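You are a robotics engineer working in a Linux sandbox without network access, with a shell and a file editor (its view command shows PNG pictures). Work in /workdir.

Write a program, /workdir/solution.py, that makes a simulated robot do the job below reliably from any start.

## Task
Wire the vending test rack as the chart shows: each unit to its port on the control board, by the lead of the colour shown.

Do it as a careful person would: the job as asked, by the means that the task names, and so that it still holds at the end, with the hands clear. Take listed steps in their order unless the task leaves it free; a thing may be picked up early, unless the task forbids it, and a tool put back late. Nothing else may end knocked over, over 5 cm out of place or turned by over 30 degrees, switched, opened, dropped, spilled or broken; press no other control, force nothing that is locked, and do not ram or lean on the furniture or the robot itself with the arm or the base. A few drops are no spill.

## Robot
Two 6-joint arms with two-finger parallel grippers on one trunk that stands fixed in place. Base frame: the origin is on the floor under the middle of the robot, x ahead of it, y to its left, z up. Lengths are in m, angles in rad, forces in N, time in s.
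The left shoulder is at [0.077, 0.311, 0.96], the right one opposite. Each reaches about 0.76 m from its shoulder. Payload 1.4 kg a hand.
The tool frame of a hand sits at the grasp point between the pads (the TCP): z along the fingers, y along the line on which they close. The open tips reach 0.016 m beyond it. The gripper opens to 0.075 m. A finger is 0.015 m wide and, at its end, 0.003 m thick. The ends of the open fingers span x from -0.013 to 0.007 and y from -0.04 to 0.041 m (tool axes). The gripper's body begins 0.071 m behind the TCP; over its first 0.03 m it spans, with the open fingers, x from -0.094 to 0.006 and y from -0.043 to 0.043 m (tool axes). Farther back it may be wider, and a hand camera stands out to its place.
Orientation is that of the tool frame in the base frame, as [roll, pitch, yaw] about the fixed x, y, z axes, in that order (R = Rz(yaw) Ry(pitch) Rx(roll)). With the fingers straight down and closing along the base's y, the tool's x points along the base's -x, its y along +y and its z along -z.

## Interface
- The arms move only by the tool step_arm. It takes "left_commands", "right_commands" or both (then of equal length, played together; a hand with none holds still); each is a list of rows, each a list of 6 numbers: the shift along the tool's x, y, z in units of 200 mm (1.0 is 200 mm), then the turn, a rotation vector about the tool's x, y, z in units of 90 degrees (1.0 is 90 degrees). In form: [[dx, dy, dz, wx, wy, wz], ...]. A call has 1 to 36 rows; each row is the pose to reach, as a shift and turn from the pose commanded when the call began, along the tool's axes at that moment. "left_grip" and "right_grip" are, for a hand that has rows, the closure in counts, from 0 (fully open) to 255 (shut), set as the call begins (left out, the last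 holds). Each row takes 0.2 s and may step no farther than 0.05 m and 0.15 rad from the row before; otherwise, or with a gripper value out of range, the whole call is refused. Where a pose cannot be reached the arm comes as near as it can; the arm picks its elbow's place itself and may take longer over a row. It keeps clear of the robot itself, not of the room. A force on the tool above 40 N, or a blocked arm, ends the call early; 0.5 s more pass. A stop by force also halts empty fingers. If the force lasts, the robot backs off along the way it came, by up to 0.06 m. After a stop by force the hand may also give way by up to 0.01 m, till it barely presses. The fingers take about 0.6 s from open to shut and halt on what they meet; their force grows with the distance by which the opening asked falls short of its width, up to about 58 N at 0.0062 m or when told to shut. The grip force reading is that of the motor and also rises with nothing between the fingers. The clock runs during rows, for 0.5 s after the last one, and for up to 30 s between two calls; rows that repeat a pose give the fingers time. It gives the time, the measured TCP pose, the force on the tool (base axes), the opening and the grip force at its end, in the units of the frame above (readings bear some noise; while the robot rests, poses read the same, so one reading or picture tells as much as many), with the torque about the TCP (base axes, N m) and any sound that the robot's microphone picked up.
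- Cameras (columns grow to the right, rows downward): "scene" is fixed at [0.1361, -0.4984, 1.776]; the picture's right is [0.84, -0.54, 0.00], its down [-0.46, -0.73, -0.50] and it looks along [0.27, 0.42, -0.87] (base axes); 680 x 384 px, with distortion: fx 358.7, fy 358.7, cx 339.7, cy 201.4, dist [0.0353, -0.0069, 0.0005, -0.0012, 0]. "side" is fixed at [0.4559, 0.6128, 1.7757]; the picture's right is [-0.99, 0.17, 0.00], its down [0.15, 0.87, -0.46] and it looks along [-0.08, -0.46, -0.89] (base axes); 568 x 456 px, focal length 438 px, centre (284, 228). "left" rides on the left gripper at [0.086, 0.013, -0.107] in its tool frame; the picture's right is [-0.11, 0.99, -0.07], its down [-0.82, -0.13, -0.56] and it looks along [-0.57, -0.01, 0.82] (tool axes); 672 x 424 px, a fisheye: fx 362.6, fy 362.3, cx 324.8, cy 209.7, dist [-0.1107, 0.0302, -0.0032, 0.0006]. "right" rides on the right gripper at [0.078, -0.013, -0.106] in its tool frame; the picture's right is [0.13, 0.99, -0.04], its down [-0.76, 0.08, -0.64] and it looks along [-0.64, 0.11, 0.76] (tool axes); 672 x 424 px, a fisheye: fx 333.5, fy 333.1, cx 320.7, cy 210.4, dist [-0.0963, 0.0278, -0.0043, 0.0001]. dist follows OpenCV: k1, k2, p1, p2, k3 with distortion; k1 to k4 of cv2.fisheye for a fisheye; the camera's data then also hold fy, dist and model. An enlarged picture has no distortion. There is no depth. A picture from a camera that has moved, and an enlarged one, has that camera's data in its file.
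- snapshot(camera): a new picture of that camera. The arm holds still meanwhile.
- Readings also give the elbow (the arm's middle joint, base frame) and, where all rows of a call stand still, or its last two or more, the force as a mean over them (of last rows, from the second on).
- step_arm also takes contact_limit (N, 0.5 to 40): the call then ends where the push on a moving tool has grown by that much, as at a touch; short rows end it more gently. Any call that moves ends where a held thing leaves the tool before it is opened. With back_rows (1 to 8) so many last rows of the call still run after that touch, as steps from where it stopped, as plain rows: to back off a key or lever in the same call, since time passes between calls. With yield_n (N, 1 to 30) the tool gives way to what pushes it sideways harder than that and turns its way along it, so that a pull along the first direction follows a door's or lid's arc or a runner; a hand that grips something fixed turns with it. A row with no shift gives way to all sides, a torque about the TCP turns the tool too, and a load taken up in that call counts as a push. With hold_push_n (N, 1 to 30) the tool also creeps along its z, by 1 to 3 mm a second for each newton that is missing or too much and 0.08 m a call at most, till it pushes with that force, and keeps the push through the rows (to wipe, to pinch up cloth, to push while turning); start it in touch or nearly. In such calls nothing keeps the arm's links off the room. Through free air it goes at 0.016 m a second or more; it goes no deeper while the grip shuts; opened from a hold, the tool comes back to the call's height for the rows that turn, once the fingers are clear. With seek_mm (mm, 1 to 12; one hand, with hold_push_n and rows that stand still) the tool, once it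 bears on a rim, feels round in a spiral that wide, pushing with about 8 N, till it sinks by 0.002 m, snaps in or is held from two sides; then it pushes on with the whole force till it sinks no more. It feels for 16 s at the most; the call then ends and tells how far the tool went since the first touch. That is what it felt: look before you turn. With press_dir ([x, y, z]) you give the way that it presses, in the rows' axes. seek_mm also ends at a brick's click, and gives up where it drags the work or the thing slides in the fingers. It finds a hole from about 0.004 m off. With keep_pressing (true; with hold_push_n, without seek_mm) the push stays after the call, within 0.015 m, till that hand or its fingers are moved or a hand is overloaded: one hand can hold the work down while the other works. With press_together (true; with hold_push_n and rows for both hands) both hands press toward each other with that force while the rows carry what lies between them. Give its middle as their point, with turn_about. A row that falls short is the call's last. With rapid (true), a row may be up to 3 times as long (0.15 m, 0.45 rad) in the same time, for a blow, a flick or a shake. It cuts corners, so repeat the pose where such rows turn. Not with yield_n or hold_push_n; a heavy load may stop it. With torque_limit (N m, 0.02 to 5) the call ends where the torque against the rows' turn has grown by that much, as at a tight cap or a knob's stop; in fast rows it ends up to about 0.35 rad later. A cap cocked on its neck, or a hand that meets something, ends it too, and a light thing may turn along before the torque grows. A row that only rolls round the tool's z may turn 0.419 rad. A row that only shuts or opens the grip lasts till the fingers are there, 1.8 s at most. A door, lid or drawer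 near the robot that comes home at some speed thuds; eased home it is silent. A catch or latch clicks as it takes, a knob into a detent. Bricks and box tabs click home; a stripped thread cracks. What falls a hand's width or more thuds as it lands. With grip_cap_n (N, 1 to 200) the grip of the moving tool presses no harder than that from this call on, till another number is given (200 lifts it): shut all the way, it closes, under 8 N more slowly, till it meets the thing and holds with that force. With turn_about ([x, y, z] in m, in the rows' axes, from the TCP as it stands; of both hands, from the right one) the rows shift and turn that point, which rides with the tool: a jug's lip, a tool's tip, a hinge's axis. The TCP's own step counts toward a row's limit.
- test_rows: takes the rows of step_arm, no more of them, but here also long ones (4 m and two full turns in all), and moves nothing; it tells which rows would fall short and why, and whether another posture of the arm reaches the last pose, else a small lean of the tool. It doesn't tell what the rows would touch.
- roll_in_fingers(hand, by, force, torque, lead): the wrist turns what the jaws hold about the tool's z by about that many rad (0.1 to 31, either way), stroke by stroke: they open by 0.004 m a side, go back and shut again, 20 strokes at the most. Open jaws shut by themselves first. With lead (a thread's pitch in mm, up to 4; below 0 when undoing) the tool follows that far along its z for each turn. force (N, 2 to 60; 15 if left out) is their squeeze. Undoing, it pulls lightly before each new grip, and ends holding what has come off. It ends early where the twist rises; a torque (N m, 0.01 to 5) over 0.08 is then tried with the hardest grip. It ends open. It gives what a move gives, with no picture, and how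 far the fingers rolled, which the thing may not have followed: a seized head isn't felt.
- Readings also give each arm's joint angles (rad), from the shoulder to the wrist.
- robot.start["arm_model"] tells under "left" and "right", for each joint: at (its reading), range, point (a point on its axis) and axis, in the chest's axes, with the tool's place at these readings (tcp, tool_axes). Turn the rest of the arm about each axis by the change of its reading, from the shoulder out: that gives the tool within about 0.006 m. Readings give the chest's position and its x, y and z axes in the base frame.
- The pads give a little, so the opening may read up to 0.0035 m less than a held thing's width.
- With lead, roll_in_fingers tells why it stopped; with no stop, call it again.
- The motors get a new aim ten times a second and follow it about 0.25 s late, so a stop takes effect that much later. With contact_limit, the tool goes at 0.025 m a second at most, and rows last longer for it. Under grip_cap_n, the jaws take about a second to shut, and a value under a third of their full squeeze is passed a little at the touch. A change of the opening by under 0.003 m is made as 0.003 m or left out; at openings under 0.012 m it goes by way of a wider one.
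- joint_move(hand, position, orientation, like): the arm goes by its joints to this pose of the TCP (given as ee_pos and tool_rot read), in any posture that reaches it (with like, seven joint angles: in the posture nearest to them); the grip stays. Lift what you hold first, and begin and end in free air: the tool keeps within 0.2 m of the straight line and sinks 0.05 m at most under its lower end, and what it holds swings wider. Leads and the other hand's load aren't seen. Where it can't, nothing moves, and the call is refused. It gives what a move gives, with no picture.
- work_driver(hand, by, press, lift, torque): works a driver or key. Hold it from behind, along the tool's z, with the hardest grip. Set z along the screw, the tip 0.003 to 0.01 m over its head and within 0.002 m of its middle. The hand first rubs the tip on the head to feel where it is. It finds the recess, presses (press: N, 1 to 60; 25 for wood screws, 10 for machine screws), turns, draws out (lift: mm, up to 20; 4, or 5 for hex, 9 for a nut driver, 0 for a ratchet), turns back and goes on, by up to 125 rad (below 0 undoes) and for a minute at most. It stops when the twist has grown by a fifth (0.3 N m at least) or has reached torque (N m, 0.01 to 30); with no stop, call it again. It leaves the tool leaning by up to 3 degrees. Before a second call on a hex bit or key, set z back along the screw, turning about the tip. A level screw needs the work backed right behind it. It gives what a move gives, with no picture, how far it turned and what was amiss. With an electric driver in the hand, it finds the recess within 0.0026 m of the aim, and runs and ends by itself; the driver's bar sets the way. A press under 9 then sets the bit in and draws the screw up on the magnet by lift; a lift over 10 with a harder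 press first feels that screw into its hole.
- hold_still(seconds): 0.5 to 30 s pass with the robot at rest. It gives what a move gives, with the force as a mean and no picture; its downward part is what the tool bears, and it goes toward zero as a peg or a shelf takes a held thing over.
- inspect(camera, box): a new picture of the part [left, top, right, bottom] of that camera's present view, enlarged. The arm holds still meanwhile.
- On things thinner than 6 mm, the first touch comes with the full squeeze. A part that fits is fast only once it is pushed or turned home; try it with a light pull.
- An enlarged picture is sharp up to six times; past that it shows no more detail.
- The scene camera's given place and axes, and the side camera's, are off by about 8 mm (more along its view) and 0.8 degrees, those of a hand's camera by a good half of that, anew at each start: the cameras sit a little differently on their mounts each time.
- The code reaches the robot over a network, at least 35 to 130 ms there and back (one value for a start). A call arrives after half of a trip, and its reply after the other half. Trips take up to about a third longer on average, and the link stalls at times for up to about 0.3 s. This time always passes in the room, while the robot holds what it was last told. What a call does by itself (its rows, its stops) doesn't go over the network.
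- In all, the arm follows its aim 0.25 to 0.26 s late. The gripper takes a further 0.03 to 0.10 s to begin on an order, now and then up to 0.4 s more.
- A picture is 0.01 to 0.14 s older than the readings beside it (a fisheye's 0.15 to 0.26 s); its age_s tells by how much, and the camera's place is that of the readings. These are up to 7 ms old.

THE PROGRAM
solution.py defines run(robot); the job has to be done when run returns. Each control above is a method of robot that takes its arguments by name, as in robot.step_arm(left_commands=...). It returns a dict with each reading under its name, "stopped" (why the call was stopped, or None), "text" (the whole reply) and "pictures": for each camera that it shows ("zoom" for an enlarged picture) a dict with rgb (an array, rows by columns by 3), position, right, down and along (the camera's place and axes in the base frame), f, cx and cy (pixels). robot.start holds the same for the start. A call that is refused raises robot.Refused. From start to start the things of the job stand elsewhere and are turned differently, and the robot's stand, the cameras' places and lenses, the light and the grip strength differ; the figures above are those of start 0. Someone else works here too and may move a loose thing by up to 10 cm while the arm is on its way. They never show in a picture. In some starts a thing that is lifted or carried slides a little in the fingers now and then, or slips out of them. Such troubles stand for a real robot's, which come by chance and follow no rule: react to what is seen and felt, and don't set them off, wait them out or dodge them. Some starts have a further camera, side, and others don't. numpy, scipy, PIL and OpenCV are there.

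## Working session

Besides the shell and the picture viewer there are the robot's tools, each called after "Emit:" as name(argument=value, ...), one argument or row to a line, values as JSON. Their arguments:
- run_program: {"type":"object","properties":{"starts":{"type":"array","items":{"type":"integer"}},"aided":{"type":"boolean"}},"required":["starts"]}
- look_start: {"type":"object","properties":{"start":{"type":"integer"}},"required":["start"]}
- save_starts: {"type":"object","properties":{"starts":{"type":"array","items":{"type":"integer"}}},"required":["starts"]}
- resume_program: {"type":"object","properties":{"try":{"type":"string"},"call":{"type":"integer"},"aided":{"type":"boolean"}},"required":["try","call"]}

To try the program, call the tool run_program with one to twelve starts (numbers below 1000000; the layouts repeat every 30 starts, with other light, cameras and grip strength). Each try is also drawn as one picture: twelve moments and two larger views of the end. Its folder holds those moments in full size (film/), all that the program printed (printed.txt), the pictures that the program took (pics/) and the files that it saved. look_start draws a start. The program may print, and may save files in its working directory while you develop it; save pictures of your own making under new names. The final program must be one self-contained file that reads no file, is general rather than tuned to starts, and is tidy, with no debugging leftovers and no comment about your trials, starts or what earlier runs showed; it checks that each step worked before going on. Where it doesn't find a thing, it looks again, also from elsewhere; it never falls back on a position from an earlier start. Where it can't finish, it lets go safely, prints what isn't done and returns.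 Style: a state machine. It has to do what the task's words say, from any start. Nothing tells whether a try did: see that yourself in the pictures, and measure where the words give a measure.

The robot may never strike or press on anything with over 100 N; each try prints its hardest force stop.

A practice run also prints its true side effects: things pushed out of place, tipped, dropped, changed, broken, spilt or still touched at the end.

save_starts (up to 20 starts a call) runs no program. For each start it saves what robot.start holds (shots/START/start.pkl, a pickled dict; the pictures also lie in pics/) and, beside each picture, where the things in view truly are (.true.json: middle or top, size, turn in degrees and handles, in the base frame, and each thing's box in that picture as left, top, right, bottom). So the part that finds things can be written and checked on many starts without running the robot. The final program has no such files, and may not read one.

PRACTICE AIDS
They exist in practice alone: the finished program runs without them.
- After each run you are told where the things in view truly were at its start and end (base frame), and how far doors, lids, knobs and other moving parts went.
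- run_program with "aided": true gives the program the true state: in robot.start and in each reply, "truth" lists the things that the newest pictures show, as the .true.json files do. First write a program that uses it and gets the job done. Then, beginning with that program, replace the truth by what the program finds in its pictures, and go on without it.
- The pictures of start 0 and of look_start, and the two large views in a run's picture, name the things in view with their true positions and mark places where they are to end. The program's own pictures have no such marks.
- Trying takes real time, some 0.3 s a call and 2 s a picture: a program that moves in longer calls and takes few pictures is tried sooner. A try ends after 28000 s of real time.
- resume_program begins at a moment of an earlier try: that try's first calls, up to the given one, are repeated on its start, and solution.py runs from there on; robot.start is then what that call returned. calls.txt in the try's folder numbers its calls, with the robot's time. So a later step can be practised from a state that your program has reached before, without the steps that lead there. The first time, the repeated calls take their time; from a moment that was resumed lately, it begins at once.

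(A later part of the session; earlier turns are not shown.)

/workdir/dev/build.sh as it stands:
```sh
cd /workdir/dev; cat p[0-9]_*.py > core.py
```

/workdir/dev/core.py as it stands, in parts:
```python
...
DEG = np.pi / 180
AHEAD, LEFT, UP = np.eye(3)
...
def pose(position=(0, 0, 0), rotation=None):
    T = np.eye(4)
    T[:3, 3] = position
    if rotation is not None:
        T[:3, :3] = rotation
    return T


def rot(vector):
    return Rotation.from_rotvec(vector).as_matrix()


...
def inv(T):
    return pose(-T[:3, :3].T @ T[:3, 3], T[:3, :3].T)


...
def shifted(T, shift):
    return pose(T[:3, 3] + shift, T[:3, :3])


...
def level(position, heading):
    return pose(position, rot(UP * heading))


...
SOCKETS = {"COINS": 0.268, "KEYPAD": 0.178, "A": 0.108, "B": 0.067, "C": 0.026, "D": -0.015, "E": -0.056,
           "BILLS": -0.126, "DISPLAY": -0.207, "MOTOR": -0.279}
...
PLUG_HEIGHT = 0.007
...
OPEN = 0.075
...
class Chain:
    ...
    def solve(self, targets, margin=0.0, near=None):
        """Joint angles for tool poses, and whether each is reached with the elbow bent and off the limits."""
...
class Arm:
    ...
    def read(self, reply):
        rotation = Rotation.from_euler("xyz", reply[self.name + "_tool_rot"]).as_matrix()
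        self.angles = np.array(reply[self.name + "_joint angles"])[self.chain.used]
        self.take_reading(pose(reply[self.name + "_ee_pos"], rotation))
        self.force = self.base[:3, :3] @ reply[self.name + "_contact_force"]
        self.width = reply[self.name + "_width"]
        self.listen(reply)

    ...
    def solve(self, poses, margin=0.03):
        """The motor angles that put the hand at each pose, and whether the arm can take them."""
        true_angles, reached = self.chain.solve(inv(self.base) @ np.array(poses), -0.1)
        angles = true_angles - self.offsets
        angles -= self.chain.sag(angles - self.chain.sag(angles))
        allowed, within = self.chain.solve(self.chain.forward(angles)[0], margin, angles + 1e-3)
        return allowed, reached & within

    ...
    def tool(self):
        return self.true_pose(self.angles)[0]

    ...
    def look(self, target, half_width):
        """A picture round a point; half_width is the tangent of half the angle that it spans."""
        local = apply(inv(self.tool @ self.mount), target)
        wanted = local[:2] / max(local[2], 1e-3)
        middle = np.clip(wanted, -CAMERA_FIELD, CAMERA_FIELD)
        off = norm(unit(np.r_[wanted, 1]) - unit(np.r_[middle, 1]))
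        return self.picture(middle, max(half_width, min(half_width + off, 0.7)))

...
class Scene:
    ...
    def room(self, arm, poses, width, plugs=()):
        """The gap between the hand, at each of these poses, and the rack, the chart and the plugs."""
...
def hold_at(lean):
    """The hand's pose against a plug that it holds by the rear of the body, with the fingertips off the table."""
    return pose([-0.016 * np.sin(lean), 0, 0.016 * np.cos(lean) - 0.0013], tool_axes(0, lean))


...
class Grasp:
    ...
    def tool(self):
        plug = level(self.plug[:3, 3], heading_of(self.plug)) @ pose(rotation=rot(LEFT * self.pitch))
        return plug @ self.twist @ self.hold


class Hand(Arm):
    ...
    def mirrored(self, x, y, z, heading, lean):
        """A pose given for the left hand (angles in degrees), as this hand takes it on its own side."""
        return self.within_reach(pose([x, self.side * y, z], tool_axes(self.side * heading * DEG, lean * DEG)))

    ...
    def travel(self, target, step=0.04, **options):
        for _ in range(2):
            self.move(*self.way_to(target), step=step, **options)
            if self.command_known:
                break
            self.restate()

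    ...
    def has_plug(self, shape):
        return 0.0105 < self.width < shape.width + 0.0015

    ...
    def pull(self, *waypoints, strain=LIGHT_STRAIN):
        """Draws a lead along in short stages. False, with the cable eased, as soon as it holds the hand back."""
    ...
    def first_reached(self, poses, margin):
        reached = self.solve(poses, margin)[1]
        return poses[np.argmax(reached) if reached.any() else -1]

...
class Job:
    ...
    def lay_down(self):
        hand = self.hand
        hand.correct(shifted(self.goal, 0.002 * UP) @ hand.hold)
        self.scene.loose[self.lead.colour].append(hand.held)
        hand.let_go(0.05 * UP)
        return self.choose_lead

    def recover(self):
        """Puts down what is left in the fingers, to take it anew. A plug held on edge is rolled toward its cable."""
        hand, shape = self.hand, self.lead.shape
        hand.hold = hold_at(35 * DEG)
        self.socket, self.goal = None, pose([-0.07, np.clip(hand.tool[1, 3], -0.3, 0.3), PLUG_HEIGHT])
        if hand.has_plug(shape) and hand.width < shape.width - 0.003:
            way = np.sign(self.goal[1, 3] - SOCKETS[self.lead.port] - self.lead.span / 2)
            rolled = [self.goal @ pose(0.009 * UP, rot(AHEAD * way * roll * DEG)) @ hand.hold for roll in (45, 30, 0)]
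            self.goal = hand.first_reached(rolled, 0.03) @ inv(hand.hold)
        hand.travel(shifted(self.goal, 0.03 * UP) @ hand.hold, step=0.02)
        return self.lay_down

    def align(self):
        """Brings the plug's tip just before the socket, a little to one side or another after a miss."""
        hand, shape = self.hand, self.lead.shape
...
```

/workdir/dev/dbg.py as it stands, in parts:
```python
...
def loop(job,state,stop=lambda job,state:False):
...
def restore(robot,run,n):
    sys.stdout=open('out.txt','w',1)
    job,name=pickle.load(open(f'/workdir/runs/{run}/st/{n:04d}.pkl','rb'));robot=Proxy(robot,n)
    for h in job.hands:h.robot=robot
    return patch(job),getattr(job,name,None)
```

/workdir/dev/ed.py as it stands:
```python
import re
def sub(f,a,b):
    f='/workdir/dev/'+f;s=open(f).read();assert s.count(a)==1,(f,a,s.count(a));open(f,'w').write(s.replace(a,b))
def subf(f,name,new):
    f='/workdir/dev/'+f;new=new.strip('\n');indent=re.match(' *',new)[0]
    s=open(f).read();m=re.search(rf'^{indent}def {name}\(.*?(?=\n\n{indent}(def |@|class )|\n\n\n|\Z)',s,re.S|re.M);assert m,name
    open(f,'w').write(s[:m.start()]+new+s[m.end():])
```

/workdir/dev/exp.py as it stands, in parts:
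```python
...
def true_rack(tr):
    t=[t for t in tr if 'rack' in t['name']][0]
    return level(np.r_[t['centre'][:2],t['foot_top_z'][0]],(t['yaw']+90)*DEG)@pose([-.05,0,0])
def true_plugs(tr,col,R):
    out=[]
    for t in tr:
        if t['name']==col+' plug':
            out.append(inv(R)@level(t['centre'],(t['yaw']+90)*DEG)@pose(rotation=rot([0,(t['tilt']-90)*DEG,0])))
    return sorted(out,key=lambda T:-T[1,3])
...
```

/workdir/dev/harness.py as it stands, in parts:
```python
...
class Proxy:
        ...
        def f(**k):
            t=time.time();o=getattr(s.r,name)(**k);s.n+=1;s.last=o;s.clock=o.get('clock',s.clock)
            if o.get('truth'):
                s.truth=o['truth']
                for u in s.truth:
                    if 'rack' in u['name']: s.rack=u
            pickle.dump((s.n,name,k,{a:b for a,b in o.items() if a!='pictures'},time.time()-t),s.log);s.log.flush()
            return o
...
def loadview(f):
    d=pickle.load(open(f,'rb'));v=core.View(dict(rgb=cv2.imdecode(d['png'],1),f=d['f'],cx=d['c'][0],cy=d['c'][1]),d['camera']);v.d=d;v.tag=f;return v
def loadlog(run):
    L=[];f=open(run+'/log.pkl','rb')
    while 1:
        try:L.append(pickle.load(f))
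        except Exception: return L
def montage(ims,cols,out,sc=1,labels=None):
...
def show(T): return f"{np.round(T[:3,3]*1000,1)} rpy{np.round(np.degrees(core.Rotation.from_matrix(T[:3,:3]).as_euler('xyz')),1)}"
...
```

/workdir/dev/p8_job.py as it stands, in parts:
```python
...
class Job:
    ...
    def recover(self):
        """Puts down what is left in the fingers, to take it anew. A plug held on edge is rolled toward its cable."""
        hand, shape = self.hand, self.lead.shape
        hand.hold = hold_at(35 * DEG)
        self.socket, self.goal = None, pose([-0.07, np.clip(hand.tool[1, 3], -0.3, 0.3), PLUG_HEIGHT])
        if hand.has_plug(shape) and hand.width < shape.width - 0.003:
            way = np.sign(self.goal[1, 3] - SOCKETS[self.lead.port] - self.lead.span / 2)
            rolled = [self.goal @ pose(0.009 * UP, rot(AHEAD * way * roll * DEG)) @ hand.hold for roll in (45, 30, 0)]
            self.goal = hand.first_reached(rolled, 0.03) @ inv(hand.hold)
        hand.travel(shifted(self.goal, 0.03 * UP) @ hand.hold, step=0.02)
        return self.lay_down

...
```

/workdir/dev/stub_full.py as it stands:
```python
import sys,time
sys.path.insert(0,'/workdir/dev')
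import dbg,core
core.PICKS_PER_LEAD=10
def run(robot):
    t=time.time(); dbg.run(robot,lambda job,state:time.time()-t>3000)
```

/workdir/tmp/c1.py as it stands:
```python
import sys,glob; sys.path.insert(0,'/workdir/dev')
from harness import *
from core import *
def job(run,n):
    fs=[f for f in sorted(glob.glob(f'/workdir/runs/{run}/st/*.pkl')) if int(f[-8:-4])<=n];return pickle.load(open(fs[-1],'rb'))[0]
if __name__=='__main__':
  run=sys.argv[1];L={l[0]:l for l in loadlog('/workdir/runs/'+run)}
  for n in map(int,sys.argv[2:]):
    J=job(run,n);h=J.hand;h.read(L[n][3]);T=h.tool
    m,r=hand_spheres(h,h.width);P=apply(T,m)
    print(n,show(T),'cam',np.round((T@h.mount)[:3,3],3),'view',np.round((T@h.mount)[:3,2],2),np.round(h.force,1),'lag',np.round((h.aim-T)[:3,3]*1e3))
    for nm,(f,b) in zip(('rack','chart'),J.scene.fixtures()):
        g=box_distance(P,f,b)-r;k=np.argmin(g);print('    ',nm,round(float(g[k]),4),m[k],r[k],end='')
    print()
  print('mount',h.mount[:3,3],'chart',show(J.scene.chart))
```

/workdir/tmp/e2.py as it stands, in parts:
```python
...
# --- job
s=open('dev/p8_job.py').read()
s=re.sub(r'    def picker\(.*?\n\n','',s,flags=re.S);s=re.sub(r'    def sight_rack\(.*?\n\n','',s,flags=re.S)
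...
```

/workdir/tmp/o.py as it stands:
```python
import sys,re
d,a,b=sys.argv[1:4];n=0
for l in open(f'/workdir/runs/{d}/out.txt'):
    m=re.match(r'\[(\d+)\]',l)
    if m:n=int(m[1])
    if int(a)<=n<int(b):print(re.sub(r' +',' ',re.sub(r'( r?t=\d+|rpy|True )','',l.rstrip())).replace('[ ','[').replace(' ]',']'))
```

View /workdir/tmp/m.png

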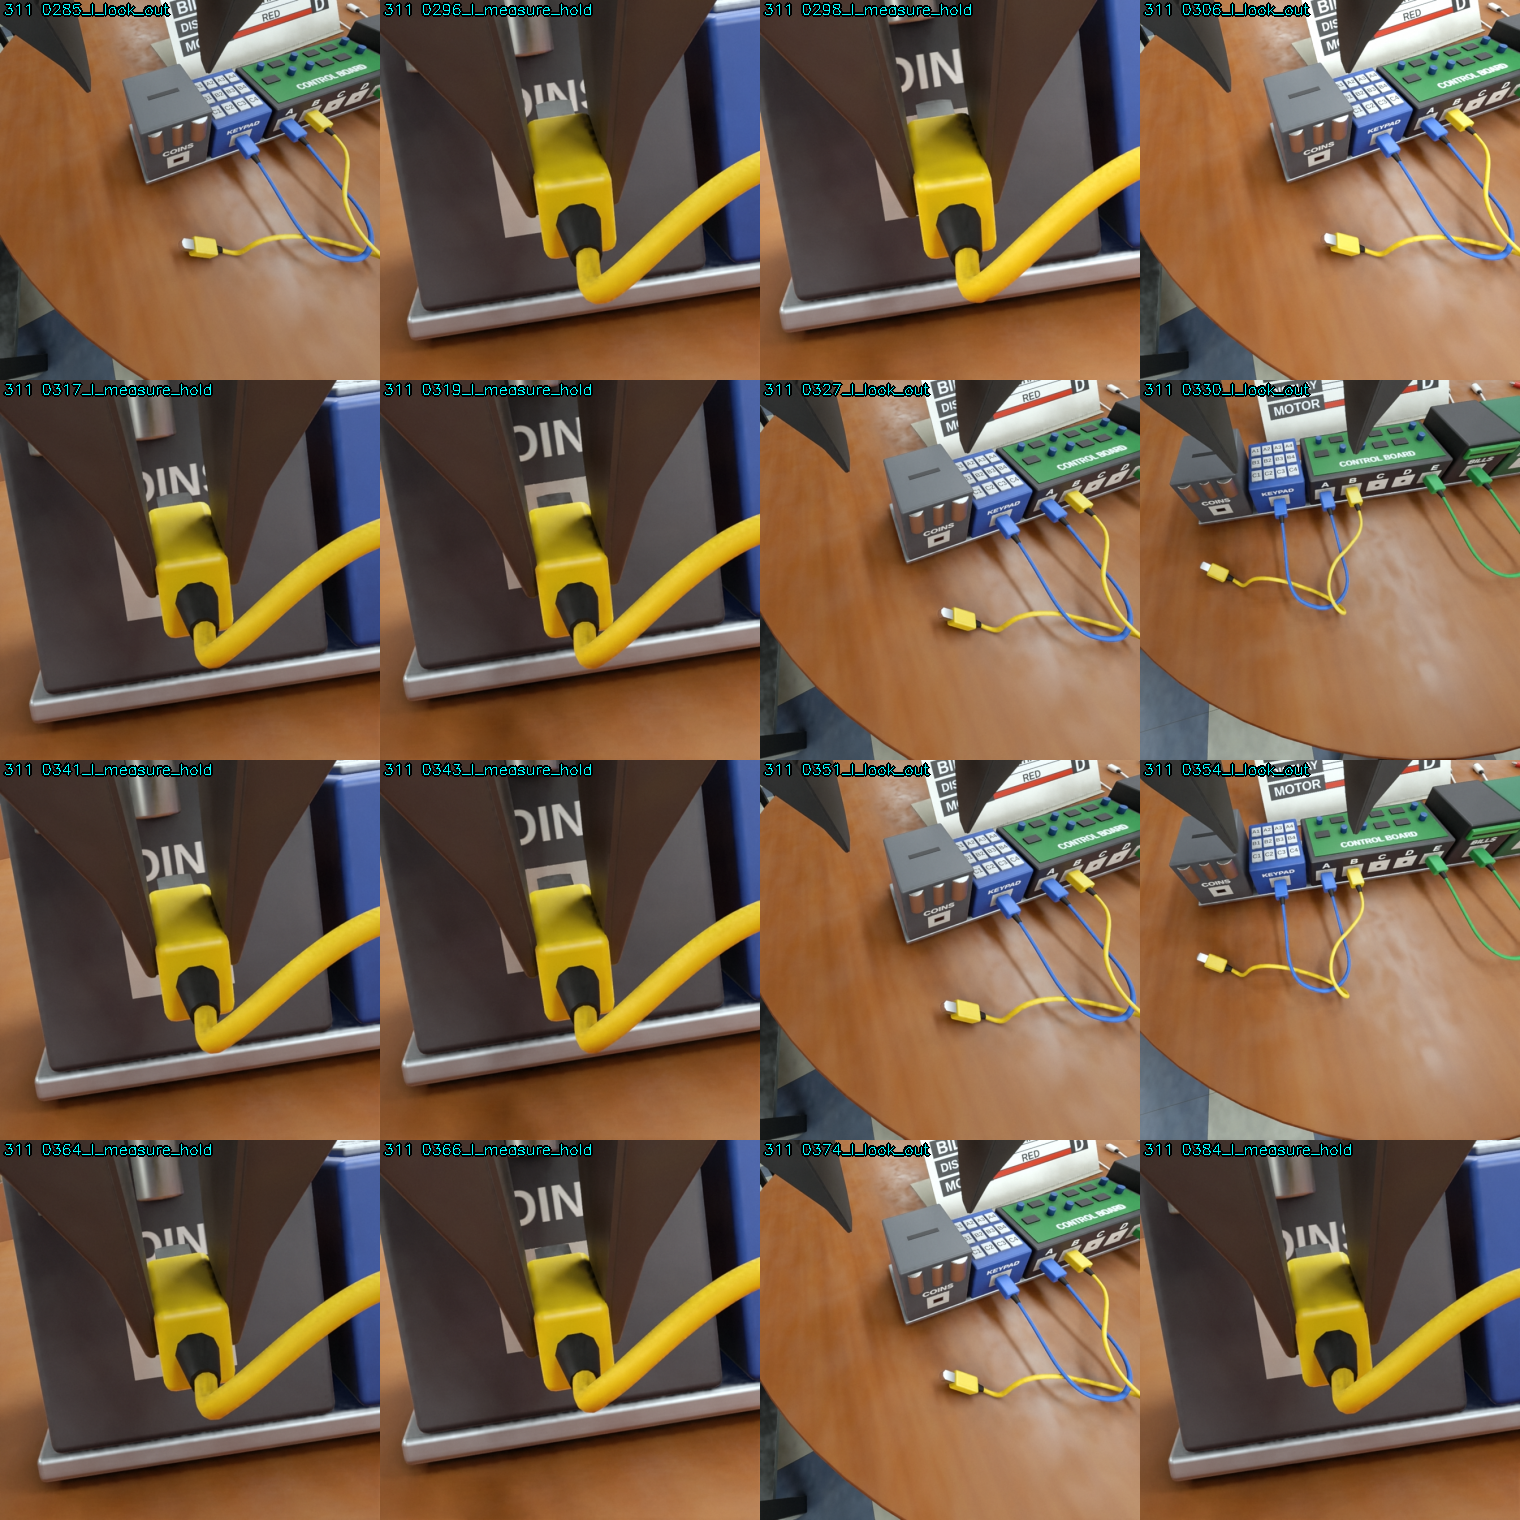

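```bash
cd /workdir && python3 - <<'E'
import sys;sys.path.insert(0,'dev')
from ed import *
sub('p8_job.py','way = np.sign(self.goal[1, 3] - SOCKETS[self.lead.port] - self.lead.span / 2)','way = np.sign(SOCKETS[self.lead.port] + self.lead.span / 2 - self.goal[1, 3])')
sub('p8_job.py','A plug held on edge is rolled toward its cable.','A plug held on edge is rolled outward.')
E
sh dev/build.sh
```

```text
(no output)
```

Emit:
resume_program(
  try="048_start311",
  call=277,
  aided=true,
)

```text
start 311: the program ran to its end; ended at 651 s after 286 calls; force stops 0; side effects: none; picture: runs/050_start311/film.png
truly, at the start (base frame, m): yellow lead middle [0.599, 0.347, 0.751]; yellow plug middle [0.68, 0.347, 0.756], turned -91.0 degrees; yellow plug middle [0.679, 0.277, 0.756], turned -91.0 degrees; blue lead middle [0.36, 0.035, 0.751]; blue plug middle [0.439, 0.074, 0.756], turned -87.0 degrees; blue plug middle [0.442, 0.004, 0.756], turned -87.0 degrees; green lead middle [0.356, -0.13, 0.751]; green plug middle [0.438, -0.097, 0.756], turned -91.0 degrees; green plug middle [0.436, -0.167, 0.756], turned -91.0 degrees; white lead middle [0.631, -0.279, 0.751]; white plug middle [0.745, -0.282, 0.756], turned -109.0 degrees; white plug middle [0.721, -0.348, 0.756], turned -110.0 degrees; red lead middle [0.614, -0.535, 0.75]; red plug middle [0.698, -0.449, 0.755], turned -61.0 degrees; red plug middle [0.732, -0.51, 0.756], turned -61.0 degrees; vending test rack middle [0.561, 0.005, 0.811], turned -95.0 degrees
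truly, at the end (base frame, m): yellow lead middle [0.422, 0.156, 0.782]; yellow plug middle [0.506, 0.077, 0.794], turned -97.0 degrees; yellow plug middle [0.475, 0.255, 0.758], turned -46.0 degrees; blue lead middle [0.434, 0.158, 0.777]; blue plug middle [0.516, 0.187, 0.793], turned -95.0 degrees; blue plug middle [0.509, 0.117, 0.793], turned -95.0 degrees; green lead middle [0.411, -0.073, 0.783]; green plug middle [0.494, -0.046, 0.794], turned -95.0 degrees; green plug middle [0.488, -0.116, 0.794], turned -95.0 degrees; white lead middle [0.631, -0.279, 0.751]; white plug middle [0.744, -0.282, 0.756], turned -109.0 degrees; white plug middle [0.721, -0.348, 0.756], turned -110.0 degrees; red lead middle [0.614, -0.535, 0.75]; red plug middle [0.698, -0.449, 0.755], turned -61.0 degrees; red plug middle [0.732, -0.51, 0.756], turned -61.0 degrees
```

```bash
cd /workdir && python3 tmp/o.py 050_start311 277 530 | grep -E "CHOOSE|RECOVER|measure_hold|WITHDRAW|!!" | cut -c1-150;  python3 - <<'E'
import sys,glob;sys.path.insert(0,'/workdir/dev')
from harness import *
fs=[f for f in sorted(glob.glob(f'/workdir/runs/050_start311/v/*.pkl')) if ('look_out' in f or 'measure' in f)][:8]
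vs=[loadview(f) for f in fs]
ims=[cv2.resize(v.rgb[::-1,::-1],(380,int(380*v.rgb.shape[0]/v.rgb.shape[1])),interpolation=cv2.INTER_AREA) for v in vs]
montage(ims,4,'/workdir/tmp/m.png',labels=[f.split('start')[1][:3]+' '+f.split('/')[-1][:-4] for f in fs]);print(len(fs))
E
```

```text
[277] RECOVER yellow COINS
[281] CHOOSE_LEAD yellow None ([-62.8 257.1 12.] [-0. 14. 138.], [-11.1 66.9 45.] [0. 0. -1.])
 measure_hold False w 0.013 [-10.9 0. 10.4] [180. 43. 180.]
 measure_hold False w 0.013 [-10.9 0. 10.4] [180. 43. 180.]
[297] RECOVER yellow COINS
[301] CHOOSE_LEAD yellow None ([-62.5 264.2 11.] [0. 9. 135.], [-11.1 66.9 45.] [0. 0. -1.])
 measure_hold False w 0.013 [-10.9 0. 10.4] [180. 43. 180.]
 measure_hold False w 0.013 [-10.9 0. 10.4] [180. 43. 180.]
[317] RECOVER yellow COINS
[321] CHOOSE_LEAD yellow None ([-55.2 249.8 9.] [0. 0. 116.], [-11.1 66.9 45.] [0. 0. -1.])
 measure_hold False w 0.013 [-10.9 0. 10.4] [180. 43. 180.]
 measure_hold False w 0.013 [-10.9 0. 10.4] [180. 43. 180.]
[337] RECOVER yellow COINS
[341] CHOOSE_LEAD yellow None ([-59.3 262.5 9.] [0. 0. 129.], [-11.1 66.9 45.] [0. 0. -1.])
 measure_hold False w 0.013 [-10.9 0. 10.4] [180. 43. 180.]
 measure_hold False w 0.013 [-10.9 0. 10.4] [180. 43. 180.]
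[357] RECOVER yellow COINS
[361] CHOOSE_LEAD yellow None ([-54.5 241.8 9.] [0. 0. 60.], [-11.1 66.9 45.] [0. 0. -1.])
 measure_hold False w 0.013 [-10.3 0. 11.] [180. 40. 180.]
 measure_hold False w 0.013 [-10.3 0. 11.] [180. 40. 180.]
[377] RECOVER yellow COINS
[381] CHOOSE_LEAD yellow None ([-63.1 260.1 9.] [0. 0. 100.], [-11.1 66.9 45.] [0. 0. -1.])
 measure_hold False w 0.013 [-10.3 0. 11.] [180. 40. 180.]
 measure_hold False w 0.013 [-10.3 0. 11.] [180. 40. 180.]
[397] RECOVER yellow COINS
[401] CHOOSE_LEAD yellow None ([-66. 258.9 9.] [0. 0. 90.], [-11.1 66.9 45.] [0. 0. -1.])
 measure_hold False w 0.013 [-10.3 0. 11.] [180. 40. 180.]
 measure_hold False w 0.013 [-10.3 0. 11.] [180. 40. 180.]
[417] RECOVER yellow COINS
[421] CHOOSE_LEAD yellow None ([-64. 259. 9.] [0. 0. 89.], [-11.1 66.9 45.] [0. 0. -1.])
 measure_hold False w 0.013 [-10.3 0. 11.] [180. 40. 180.]
 measure_hold False w 0.013 [-10.3 0. 11.] [180. 40. 180.]
[437] RECOVER yellow COINS
[441] CHOOSE_LEAD yellow None ([-58.5 242.5 9.] [0. 0. 55.], [-11.1 66.9 45.] [0. 0. -1.])
 measure_hold False w 0.013 [-10.3 0. 11.] [180. 40. 180.]
 measure_hold False w 0.013 [-10.3 0. 11.] [180. 40. 180.]
[457] RECOVER yellow COINS
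[461] CHOOSE_LEAD yellow None ([-61.1 248.3 9.] [0. 0. 61.], [-11.1 66.9 45.] [0. 0. -1.])
 measure_hold False w 0.013 [-10.3 0. 11.] [180. 40. 180.]
 measure_hold False w 0.013 [-10.3 0. 11.] [180. 40. 180.]
[477] RECOVER yellow COINS
[481] CHOOSE_LEAD yellow None ([-56.6 243.6 9.] [0. 0. 51.], [-11.1 66.9 45.] [0. 0. -1.])
 measure_hold False w 0.013 [-10.3 0. 11.] [180. 40. 180.]
 measure_hold False w 0.013 [-10.3 0. 11.] [180. 40. 180.]
[497] RECOVER yellow COINS
[501] CHOOSE_LEAD yellow None ([-57.8 256.6 9.] [0. 0. 64.], [-11.1 66.9 45.] [0. 0. -2.])
 measure_hold False w 0.013 [-10.9 0. 10.4] [180. 43. 180.]
 measure_hold False w 0.013 [-10.9 0. 10.4] [180. 43. 180.]
[517] RECOVER yellow COINS
[521] CHOOSE_LEAD yellow None ([-58.6 243.5 9.] [0. 0. 52.], [-11.1 66.9 45.] [0. 0. -2.])
8
```

View /workdir/tmp/m.png

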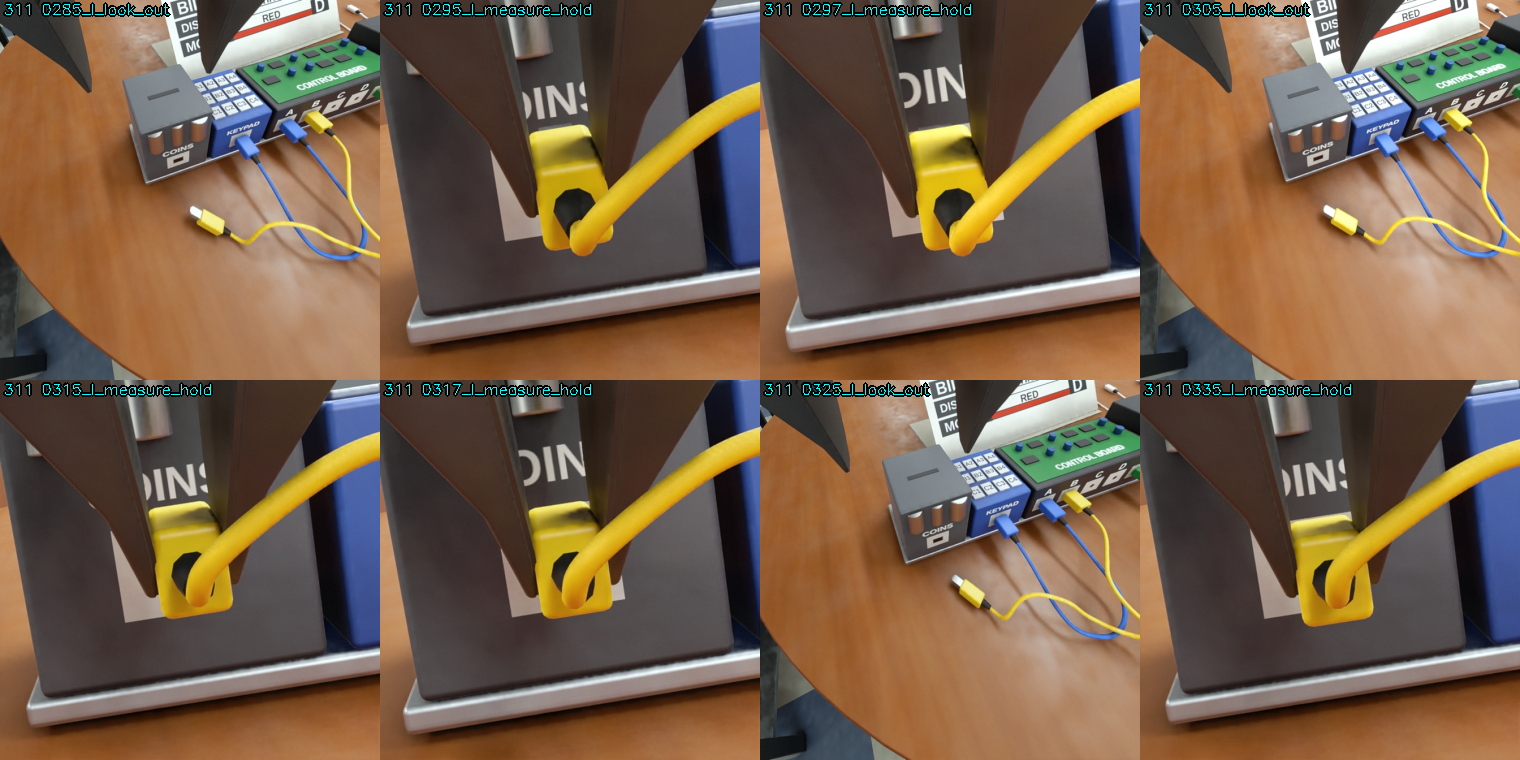

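```bash
cd /workdir && python3 - <<'E'
import sys,glob;sys.path.insert(0,'/workdir/dev');sys.path.insert(0,'/workdir/tmp')
from c1 import *
run='050_start311';L={l[0]:l for l in loadlog('/workdir/runs/'+run)}
for n in (278,279,280):
    J=job(run,n);h=J.hand;h.read(L[n][3]);print(n,show(h.tool),h.width)
fs=[]
for d,lo,hi in(('048_start311',191,197),('048_start311',261,266),('048_start304',300,305),('048_start309',478,484),('048_start307',245,262),('048_start310',240,258),('048_start301',262,275),('048_start300',320,340),('048_start303',275,290),('050_start311',322,330),('050_start311',380,390),('049_start311',390,396)):
    f=[f for f in sorted(glob.glob(f'/workdir/runs/{d}/v/*.pkl')) if lo<=int(f.split('/')[-1][:4])<=hi and ('look_out' in f)]
    fs+=f[:1]
vs=[loadview(f) for f in fs]
ims=[cv2.resize(v.rgb[::-1,::-1],(400,int(400*v.rgb.shape[0]/v.rgb.shape[1])),interpolation=cv2.INTER_AREA) for v in vs]
montage(ims,4,'/workdir/tmp/m.png',labels=[f.split('start')[1][:3]+' '+f.split('/')[-1][:-4] for f in fs]);print(len(fs))
E
ls runs/050_start311/film
```

```text
278 [-80.1 275.8  54.9] rpy[-129.9   24.4 -154. ] 0.013
279 [-79.2 275.7  28.2] rpy[-129.2   23.6 -153.5] 0.013
280 [-79.3 276.3  27.6] rpy[-128.8   23.6 -153.4] 0.027
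12
00_305s.png
01_321s.png
02_358s.png
03_378s.png
04_398s.png
05_442s.png
06_466s.png
07_518s.png
08_546s.png
09_576s.png
10_640s.png
11_651s.png
```

View /workdir/tmp/m.png

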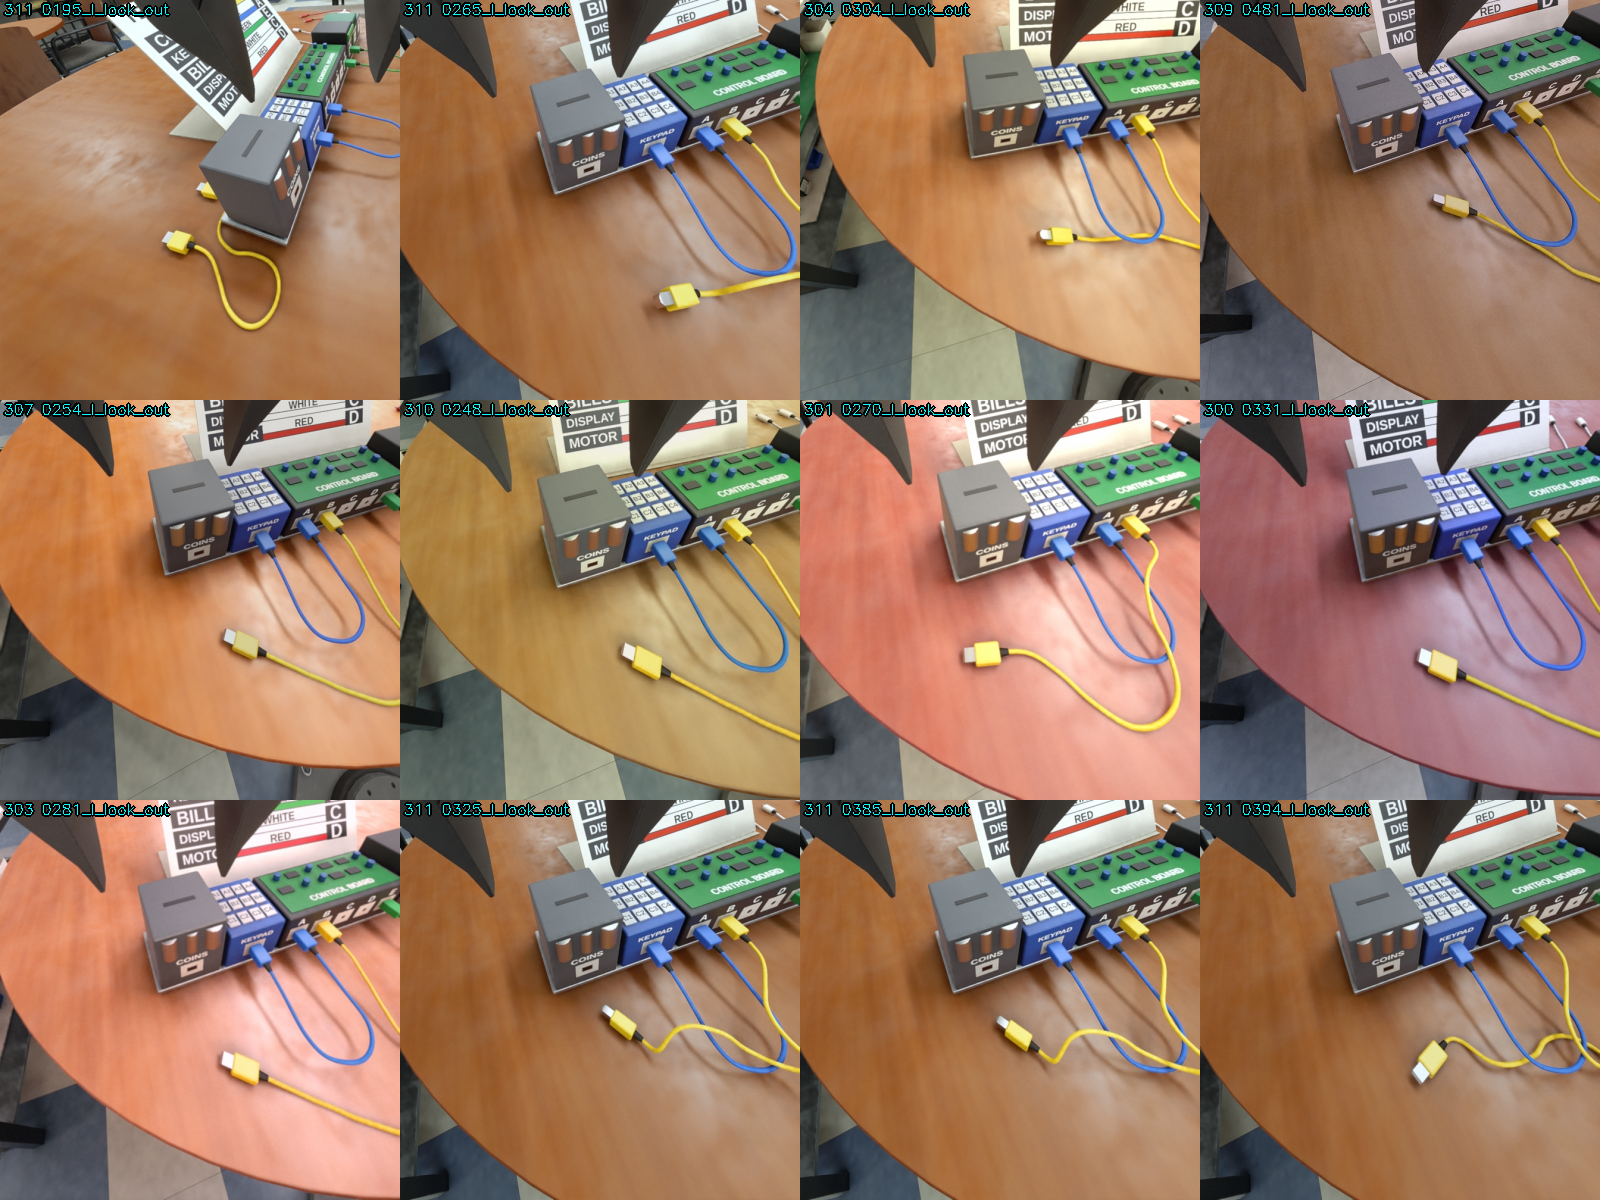

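```bash
cd /workdir && cat > dev/exp10.py <<'E'
import dbg,core
from dbg import *
def run(robot,run,n,poses):
    f='/workdir/tmp/k.txt';k=int(open(f).read());open(f,'w').write(str(k+1))
    job,state=dbg.restore(robot,run,n);hand=job.hand;r=hand.robot
    for j in range(len(poses)):
        x,y,z,h,roll=P=poses[(k+j)%len(poses)]
        hand.hold=hold_at(35*DEG);job.socket=None
        job.goal=level([x,y,z],h*DEG)@pose(rotation=rot(AHEAD*roll*DEG))
        ok=hand.solve([job.goal@hand.hold])[1][0];room=job.scene.room(hand,[job.goal@hand.hold],0.027)[0]
        if not ok or room<0:
            open('/workdir/tmp/e10.txt','a').write(f'{run} {P} skipped {ok} {room:.3f}\n');continue
        hand.travel(shifted(job.goal,0.03*UP)@hand.hold,step=0.02);lag=hand.lag
        job.lay_down()
        hand.travel(hand.mirrored(-0.1,0.25,0.3,0,0),width=OPEN);hand.look(np.array([-0.12,0.22,0]),0.9)
        T=max(true_plugs(r.truth,'yellow',true_rack([r.rack])),key=lambda T:T[1,3])
        open('/workdir/tmp/e10.txt','a').write(f'{run} {j} {P} lag {lag:.3f} -> {show(T)}\n')
        open(f,'w').write(str(k+j+1))
        if T[2,3]<0.008:break
        job.lead.picks=0
        dbg.loop(job,job.choose_lead,lambda job,state:state==job.carry)
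        if hand.width>0.015:
            open('/workdir/tmp/e10.txt','a').write(f'   gripped wide\n');break
E
echo 0 > tmp/k.txt; rm -f tmp/e10.txt
cat > solution.py <<'E'
import sys,time
sys.path.insert(0,'/workdir/dev')
import exp10
def run(robot):
    exp10.run(robot,'048_start311',277,[(-.07,.39,.007,45,0),(-.07,.39,.016,45,-45),(-.07,.39,.016,45,45),(-.07,.27,.03,0,65),(-.07,.27,.03,0,-65),(-.12,.34,.007,0,0),(0.0,.36,.007,0,0),(-.07,.3,.007,-45,0)])
E
```

```text
(no output)
```

Emit:
resume_program(
  try="048_start311",
  call=277,
  aided=true,
)

```text
start 311: the program ran to its end; ended at 314 s after 6 calls; force stops 0; side effects: none; picture: runs/051_start311/film.png
truly, at the start (base frame, m): yellow lead middle [0.599, 0.347, 0.751]; yellow plug middle [0.68, 0.347, 0.756], turned -91.0 degrees; yellow plug middle [0.679, 0.277, 0.756], turned -91.0 degrees; blue lead middle [0.36, 0.035, 0.751]; blue plug middle [0.439, 0.074, 0.756], turned -87.0 degrees; blue plug middle [0.442, 0.004, 0.756], turned -87.0 degrees; green lead middle [0.356, -0.13, 0.751]; green plug middle [0.438, -0.097, 0.756], turned -91.0 degrees; green plug middle [0.436, -0.167, 0.756], turned -91.0 degrees; white lead middle [0.631, -0.279, 0.751]; white plug middle [0.745, -0.282, 0.756], turned -109.0 degrees; white plug middle [0.721, -0.348, 0.756], turned -110.0 degrees; red lead middle [0.614, -0.535, 0.75]; red plug middle [0.698, -0.449, 0.755], turned -61.0 degrees; red plug middle [0.732, -0.51, 0.756], turned -61.0 degrees; vending test rack middle [0.561, 0.005, 0.811], turned -95.0 degrees
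truly, at the end (base frame, m): yellow lead middle [0.426, 0.194, 0.773]; yellow plug middle [0.506, 0.077, 0.794], turned -96.0 degrees; yellow plug middle [0.452, 0.336, 0.756], turned 127.0 degrees; blue lead middle [0.433, 0.159, 0.781]; blue plug middle [0.516, 0.187, 0.793], turned -95.0 degrees; blue plug middle [0.509, 0.117, 0.793], turned -95.0 degrees; green lead middle [0.411, -0.073, 0.783]; green plug middle [0.494, -0.046, 0.794], turned -95.0 degrees; green plug middle [0.488, -0.116, 0.794], turned -95.0 degrees; white lead middle [0.631, -0.279, 0.751]; white plug middle [0.744, -0.282, 0.756], turned -109.0 degrees; white plug middle [0.721, -0.348, 0.756], turned -110.0 degrees; red lead middle [0.614, -0.535, 0.75]; red plug middle [0.698, -0.449, 0.755], turned -61.0 degrees; red plug middle [0.732, -0.51, 0.756], turned -61.0 degrees; vending test rack middle [0.561, 0.005, 0.811], turned -95.0 degrees
```

Emit:
resume_program(
  try="048_start311",
  call=277,
  aided=true,
)

```text
start 311: the program ran to its end; ended at 328 s after 17 calls; force stops 0; side effects: vr yellow lead b is still touched; picture: runs/052_start311/film.png
truly, at the start (base frame, m): yellow lead middle [0.599, 0.347, 0.751]; yellow plug middle [0.68, 0.347, 0.756], turned -91.0 degrees; yellow plug middle [0.679, 0.277, 0.756], turned -91.0 degrees; blue lead middle [0.36, 0.035, 0.751]; blue plug middle [0.439, 0.074, 0.756], turned -87.0 degrees; blue plug middle [0.442, 0.004, 0.756], turned -87.0 degrees; green lead middle [0.356, -0.13, 0.751]; green plug middle [0.438, -0.097, 0.756], turned -91.0 degrees; green plug middle [0.436, -0.167, 0.756], turned -91.0 degrees; white lead middle [0.631, -0.279, 0.751]; white plug middle [0.745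, -0.282, 0.756], turned -109.0 degrees; white plug middle [0.721, -0.348, 0.756], turned -110.0 degrees; red lead middle [0.614, -0.535, 0.75]; red plug middle [0.698, -0.449, 0.755], turned -61.0 degrees; red plug middle [0.732, -0.51, 0.756], turned -61.0 degrees; vending test rack middle [0.561, 0.005, 0.811], turned -95.0 degrees
truly, at the end (base frame, m): yellow lead middle [0.433, 0.194, 0.782]; yellow plug middle [0.506, 0.077, 0.794], turned -96.0 degrees; yellow plug middle [0.469, 0.335, 0.782], turned 135.0 degrees; blue lead middle [0.433, 0.159, 0.782]; blue plug middle [0.516, 0.187, 0.793], turned -95.0 degrees; blue plug middle [0.509, 0.117, 0.793], turned -95.0 degrees; green lead middle [0.411, -0.073, 0.783]; green plug middle [0.494, -0.046, 0.794], turned -95.0 degrees; green plug middle [0.488, -0.116, 0.794], turned -95.0 degrees; white lead middle [0.631, -0.279, 0.751]; white plug middle [0.744, -0.282, 0.756], turned -109.0 degrees; white plug middle [0.721, -0.348, 0.756], turned -110.0 degrees; red lead middle [0.614, -0.535, 0.75]; red plug middle [0.698, -0.449, 0.755], turned -61.0 degrees; red plug middle [0.732, -0.51, 0.756], turned -61.0 degrees; vending test rack middle [0.561, 0.005, 0.811], turned -95.0 degrees
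```

Emit:
resume_program(
  try="048_start311",
  call=277,
  aided=true,
)

```text
start 311: the program ran to its end; ended at 354 s after 37 calls; force stops 0; side effects: vr yellow lead b is still touched; picture: runs/053_start311/film.png
truly, at the start (base frame, m): yellow lead middle [0.599, 0.347, 0.751]; yellow plug middle [0.68, 0.347, 0.756], turned -91.0 degrees; yellow plug middle [0.679, 0.277, 0.756], turned -91.0 degrees; blue lead middle [0.36, 0.035, 0.751]; blue plug middle [0.439, 0.074, 0.756], turned -87.0 degrees; blue plug middle [0.442, 0.004, 0.756], turned -87.0 degrees; green lead middle [0.356, -0.13, 0.751]; green plug middle [0.438, -0.097, 0.756], turned -91.0 degrees; green plug middle [0.436, -0.167, 0.756], turned -91.0 degrees; white lead middle [0.631, -0.279, 0.751]; white plug middle [0.745, -0.282, 0.756], turned -109.0 degrees; white plug middle [0.721, -0.348, 0.756], turned -110.0 degrees; red lead middle [0.614, -0.535, 0.75]; red plug middle [0.698, -0.449, 0.755], turned -61.0 degrees; red plug middle [0.732, -0.51, 0.756], turned -61.0 degrees; vending test rack middle [0.561, 0.005, 0.811], turned -95.0 degrees
truly, at the end (base frame, m): yellow lead middle [0.42, 0.154, 0.778]; yellow plug middle [0.506, 0.077, 0.794], turned -96.0 degrees; yellow plug middle [0.486, 0.237, 0.779], turned -62.0 degrees; blue lead middle [0.432, 0.158, 0.784]; blue plug middle [0.516, 0.187, 0.793], turned -95.0 degrees; blue plug middle [0.509, 0.117, 0.793], turned -95.0 degrees; green lead middle [0.411, -0.073, 0.783]; green plug middle [0.494, -0.046, 0.794], turned -95.0 degrees; green plug middle [0.488, -0.116, 0.794], turned -95.0 degrees; white lead middle [0.631, -0.279, 0.751]; white plug middle [0.744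, -0.282, 0.756], turned -109.0 degrees; white plug middle [0.721, -0.348, 0.756], turned -110.0 degrees; red lead middle [0.614, -0.535, 0.75]; red plug middle [0.698, -0.449, 0.755], turned -61.0 degrees; red plug middle [0.732, -0.51, 0.756], turned -61.0 degrees; vending test rack middle [0.561, 0.005, 0.811], turned -95.0 degrees
```

```bash
cd /workdir && cat tmp/e10.txt; python3 - <<'E'
import sys,glob;sys.path.insert(0,'/workdir/dev')
from harness import *
fs=sorted(glob.glob(f'/workdir/runs/05[123]_start311/v/*_run.pkl'))[:12]
vs=[loadview(f) for f in fs]
ims=[cv2.resize(v.rgb[::-1,::-1],(380,int(380*v.rgb.shape[0]/v.rgb.shape[1])),interpolation=cv2.INTER_AREA) for v in vs]
montage(ims,4,'/workdir/tmp/m.png',labels=[f.split('/')[3][:3]+' '+f.split('/')[-1][:-4] for f in fs]);print(len(fs))
E
```

```text
048_start311 0 (-0.07, 0.39, 0.007, 45, 0) lag 0.005 -> [-87.4 320.2   7. ] rpy[   0.    0. -138.]
048_start311 0 (-0.07, 0.39, 0.016, 45, -45) lag 0.005 -> [-63.9 326.3   8. ] rpy[   0.    0. -130.]
   gripped wide
048_start311 (-0.07, 0.39, 0.016, 45, 45) skipped True -0.027
048_start311 1 (-0.07, 0.27, 0.03, 0, 65) lag 0.001 -> [-80.1 282.7  14. ] rpy[  0.  24. 164.]
048_start311 2 (-0.07, 0.27, 0.03, 0, -65) lag 0.001 -> [-44.2 227.7   8. ] rpy[ 0.  5. 59.]
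   gripped wide
4
```

View /workdir/tmp/m.png

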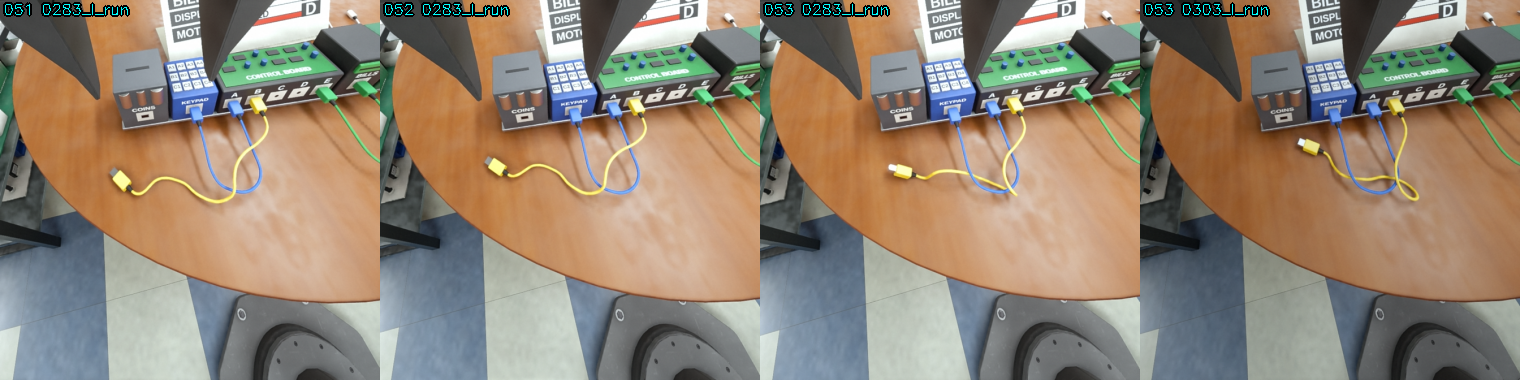

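```bash
cd /workdir && python3 - <<'E'
import sys;sys.path.insert(0,'dev')
from ed import *
subf('p8_job.py','recover','''    def recover(self):
        """Puts down what is left in the fingers, to take it anew. If a twist in the cable has stood the plug on
        edge, the cable is stretched out."""
        hand, lead = self.hand, self.lead
        hand.hold = hold_at(35 * DEG)
        self.socket, self.goal = None, pose([-0.07, np.clip(hand.tool[1, 3], -0.3, 0.3), PLUG_HEIGHT])
        hand.travel(shifted(self.goal, 0.03 * UP) @ hand.hold, step=0.02)
        if hand.has_plug(lead.shape) and hand.width < lead.shape.width - 0.003:
            outward = np.sign(self.goal[1, 3] - SOCKETS[lead.port] - lead.span / 2)
            place = self.goal[:3, 3] + [-0.01, 0.12 * outward, 0.03]
            hand.pull(hand.first_reached([level(place, outward * turn * DEG) @ hand.hold for turn in (45, 25, 0)], 0.03))
            self.goal = shifted(hand.aim @ inv(hand.hold), -0.03 * UP)
        return self.lay_down
''')
E
sh dev/build.sh; awk 'length>120' dev/core.py; grep RECOVER runs/048_start309/out.txt; cat > solution.py <<'E'
import sys,time
sys.path.insert(0,'/workdir/dev')
import dbg,core
def run(robot):
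    job,state=dbg.restore(robot,'048_start309',494)
    dbg.loop(job,state,lambda job,state:job.lead.colour!='yellow')
E
```

```text
            hand.pull(hand.first_reached([level(place, outward * turn * DEG) @ hand.hold for turn in (45, 25, 0)], 0.03))
[494] t=564 rt=854 RECOVER yellow COINS 
```

```bash
cd /workdir && python3 - <<'E'
import sys;sys.path.insert(0,'dev')
from ed import *
sub('p8_job.py','''            hand.pull(hand.first_reached([level(place, outward * turn * DEG) @ hand.hold for turn in (45, 25, 0)], 0.03))
''','''            poses = [level(place, outward * turn * DEG) @ hand.hold for turn in (45, 25, 0)]
            hand.pull(hand.first_reached(poses, 0.03))
''')
E
sh dev/build.sh
```

```text
(no output)
```

Emit:
resume_program(
  try="048_start309",
  call=494,
  aided=true,
)

```text
start 309: the program ran to its end; ended at 623 s after 51 calls; force stops 0; side effects: none; picture: runs/054_start309/film.png
truly, at the start (base frame, m): yellow lead middle [0.638, 0.387, 0.741]; yellow plug middle [0.744, 0.366, 0.745], turned -120.0 degrees; yellow plug middle [0.709, 0.305, 0.745], turned -120.0 degrees; blue lead middle [0.409, 0.157, 0.741]; blue plug middle [0.495, 0.177, 0.745], turned -100.0 degrees; blue plug middle [0.483, 0.108, 0.745], turned -100.0 degrees; green lead middle [0.395, -0.138, 0.741]; green plug middle [0.457, -0.075, 0.745], turned -68.0 degrees; green plug middle [0.483, -0.14, 0.745], turned -68.0 degrees; white lead middle [0.578, -0.348, 0.741]; white plug middle [0.687, -0.306, 0.745], turned -79.0 degrees; white plug middle [0.683, -0.361, 0.745], turned -82.0 degrees; red lead middle [0.585, -0.441, 0.741]; red plug middle [0.705, -0.439, 0.745], turned -101.0 degrees; red plug middle [0.688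, -0.505, 0.745], turned -106.0 degrees
truly, at the end (base frame, m): yellow lead middle [0.455, 0.227, 0.77]; yellow plug middle [0.537, 0.118, 0.783], turned -93.0 degrees; yellow plug middle [0.543, 0.318, 0.783], turned 89.0 degrees; blue lead middle [0.46, 0.197, 0.765]; blue plug middle [0.541, 0.228, 0.783], turned -92.0 degrees; blue plug middle [0.537, 0.158, 0.783], turned -93.0 degrees; green lead middle [0.451, -0.037, 0.772]; green plug middle [0.533, -0.005, 0.783], turned -93.0 degrees; green plug middle [0.531, -0.076, 0.783], turned -92.0 degrees; white lead middle [0.578, -0.348, 0.741]; white plug middle [0.687, -0.306, 0.745], turned -79.0 degrees; white plug middle [0.683, -0.361, 0.745], turned -82.0 degrees; red lead middle [0.585, -0.441, 0.741]; red plug middle [0.705, -0.439, 0.745], turned -101.0 degrees; red plug middle [0.688, -0.505, 0.745], turned -106.0 degrees
```

```bash
cd /workdir && python3 tmp/o.py 054_start309 277 930 | grep -E "CHOOSE|RECOVER|measure_hold|WITHDRAW|!!|pull" | cut -c1-150; cp dev/stub_full.py solution.py; sed -i '/PICKS_PER_LEAD/d' solution.py; cat solution.py
```

```text
[494] RECOVER yellow COINS
 pull [-86. 377. 50.]
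[505] CHOOSE_LEAD yellow None ([-87.5 356.4 7.] [0. 0. -106.], [-12.4 66.9 45.] [0. 0. -1.])
 measure_hold w 0.0171 [-10.8 -0.1 10.4] [179.8 39.7 179.6]
 measure_hold w 0.0171 [-10.7 -0.1 10.3] [179.8 39.7 179.9]
 !! left None snap [-18.4 266.2 56.5] [180. 40.6 179.7] [-16.9 -0.2 1.1]
[544] CHOOSE_LEAD yellow COINS ([-13.4 267. 45.] [0. 0. -179.], [-12.4 66.9 45.] [0. 0. -1.])
import sys,time
sys.path.insert(0,'/workdir/dev')
import dbg,core
def run(robot):
    t=time.time(); dbg.run(robot,lambda job,state:time.time()-t>3000)
```

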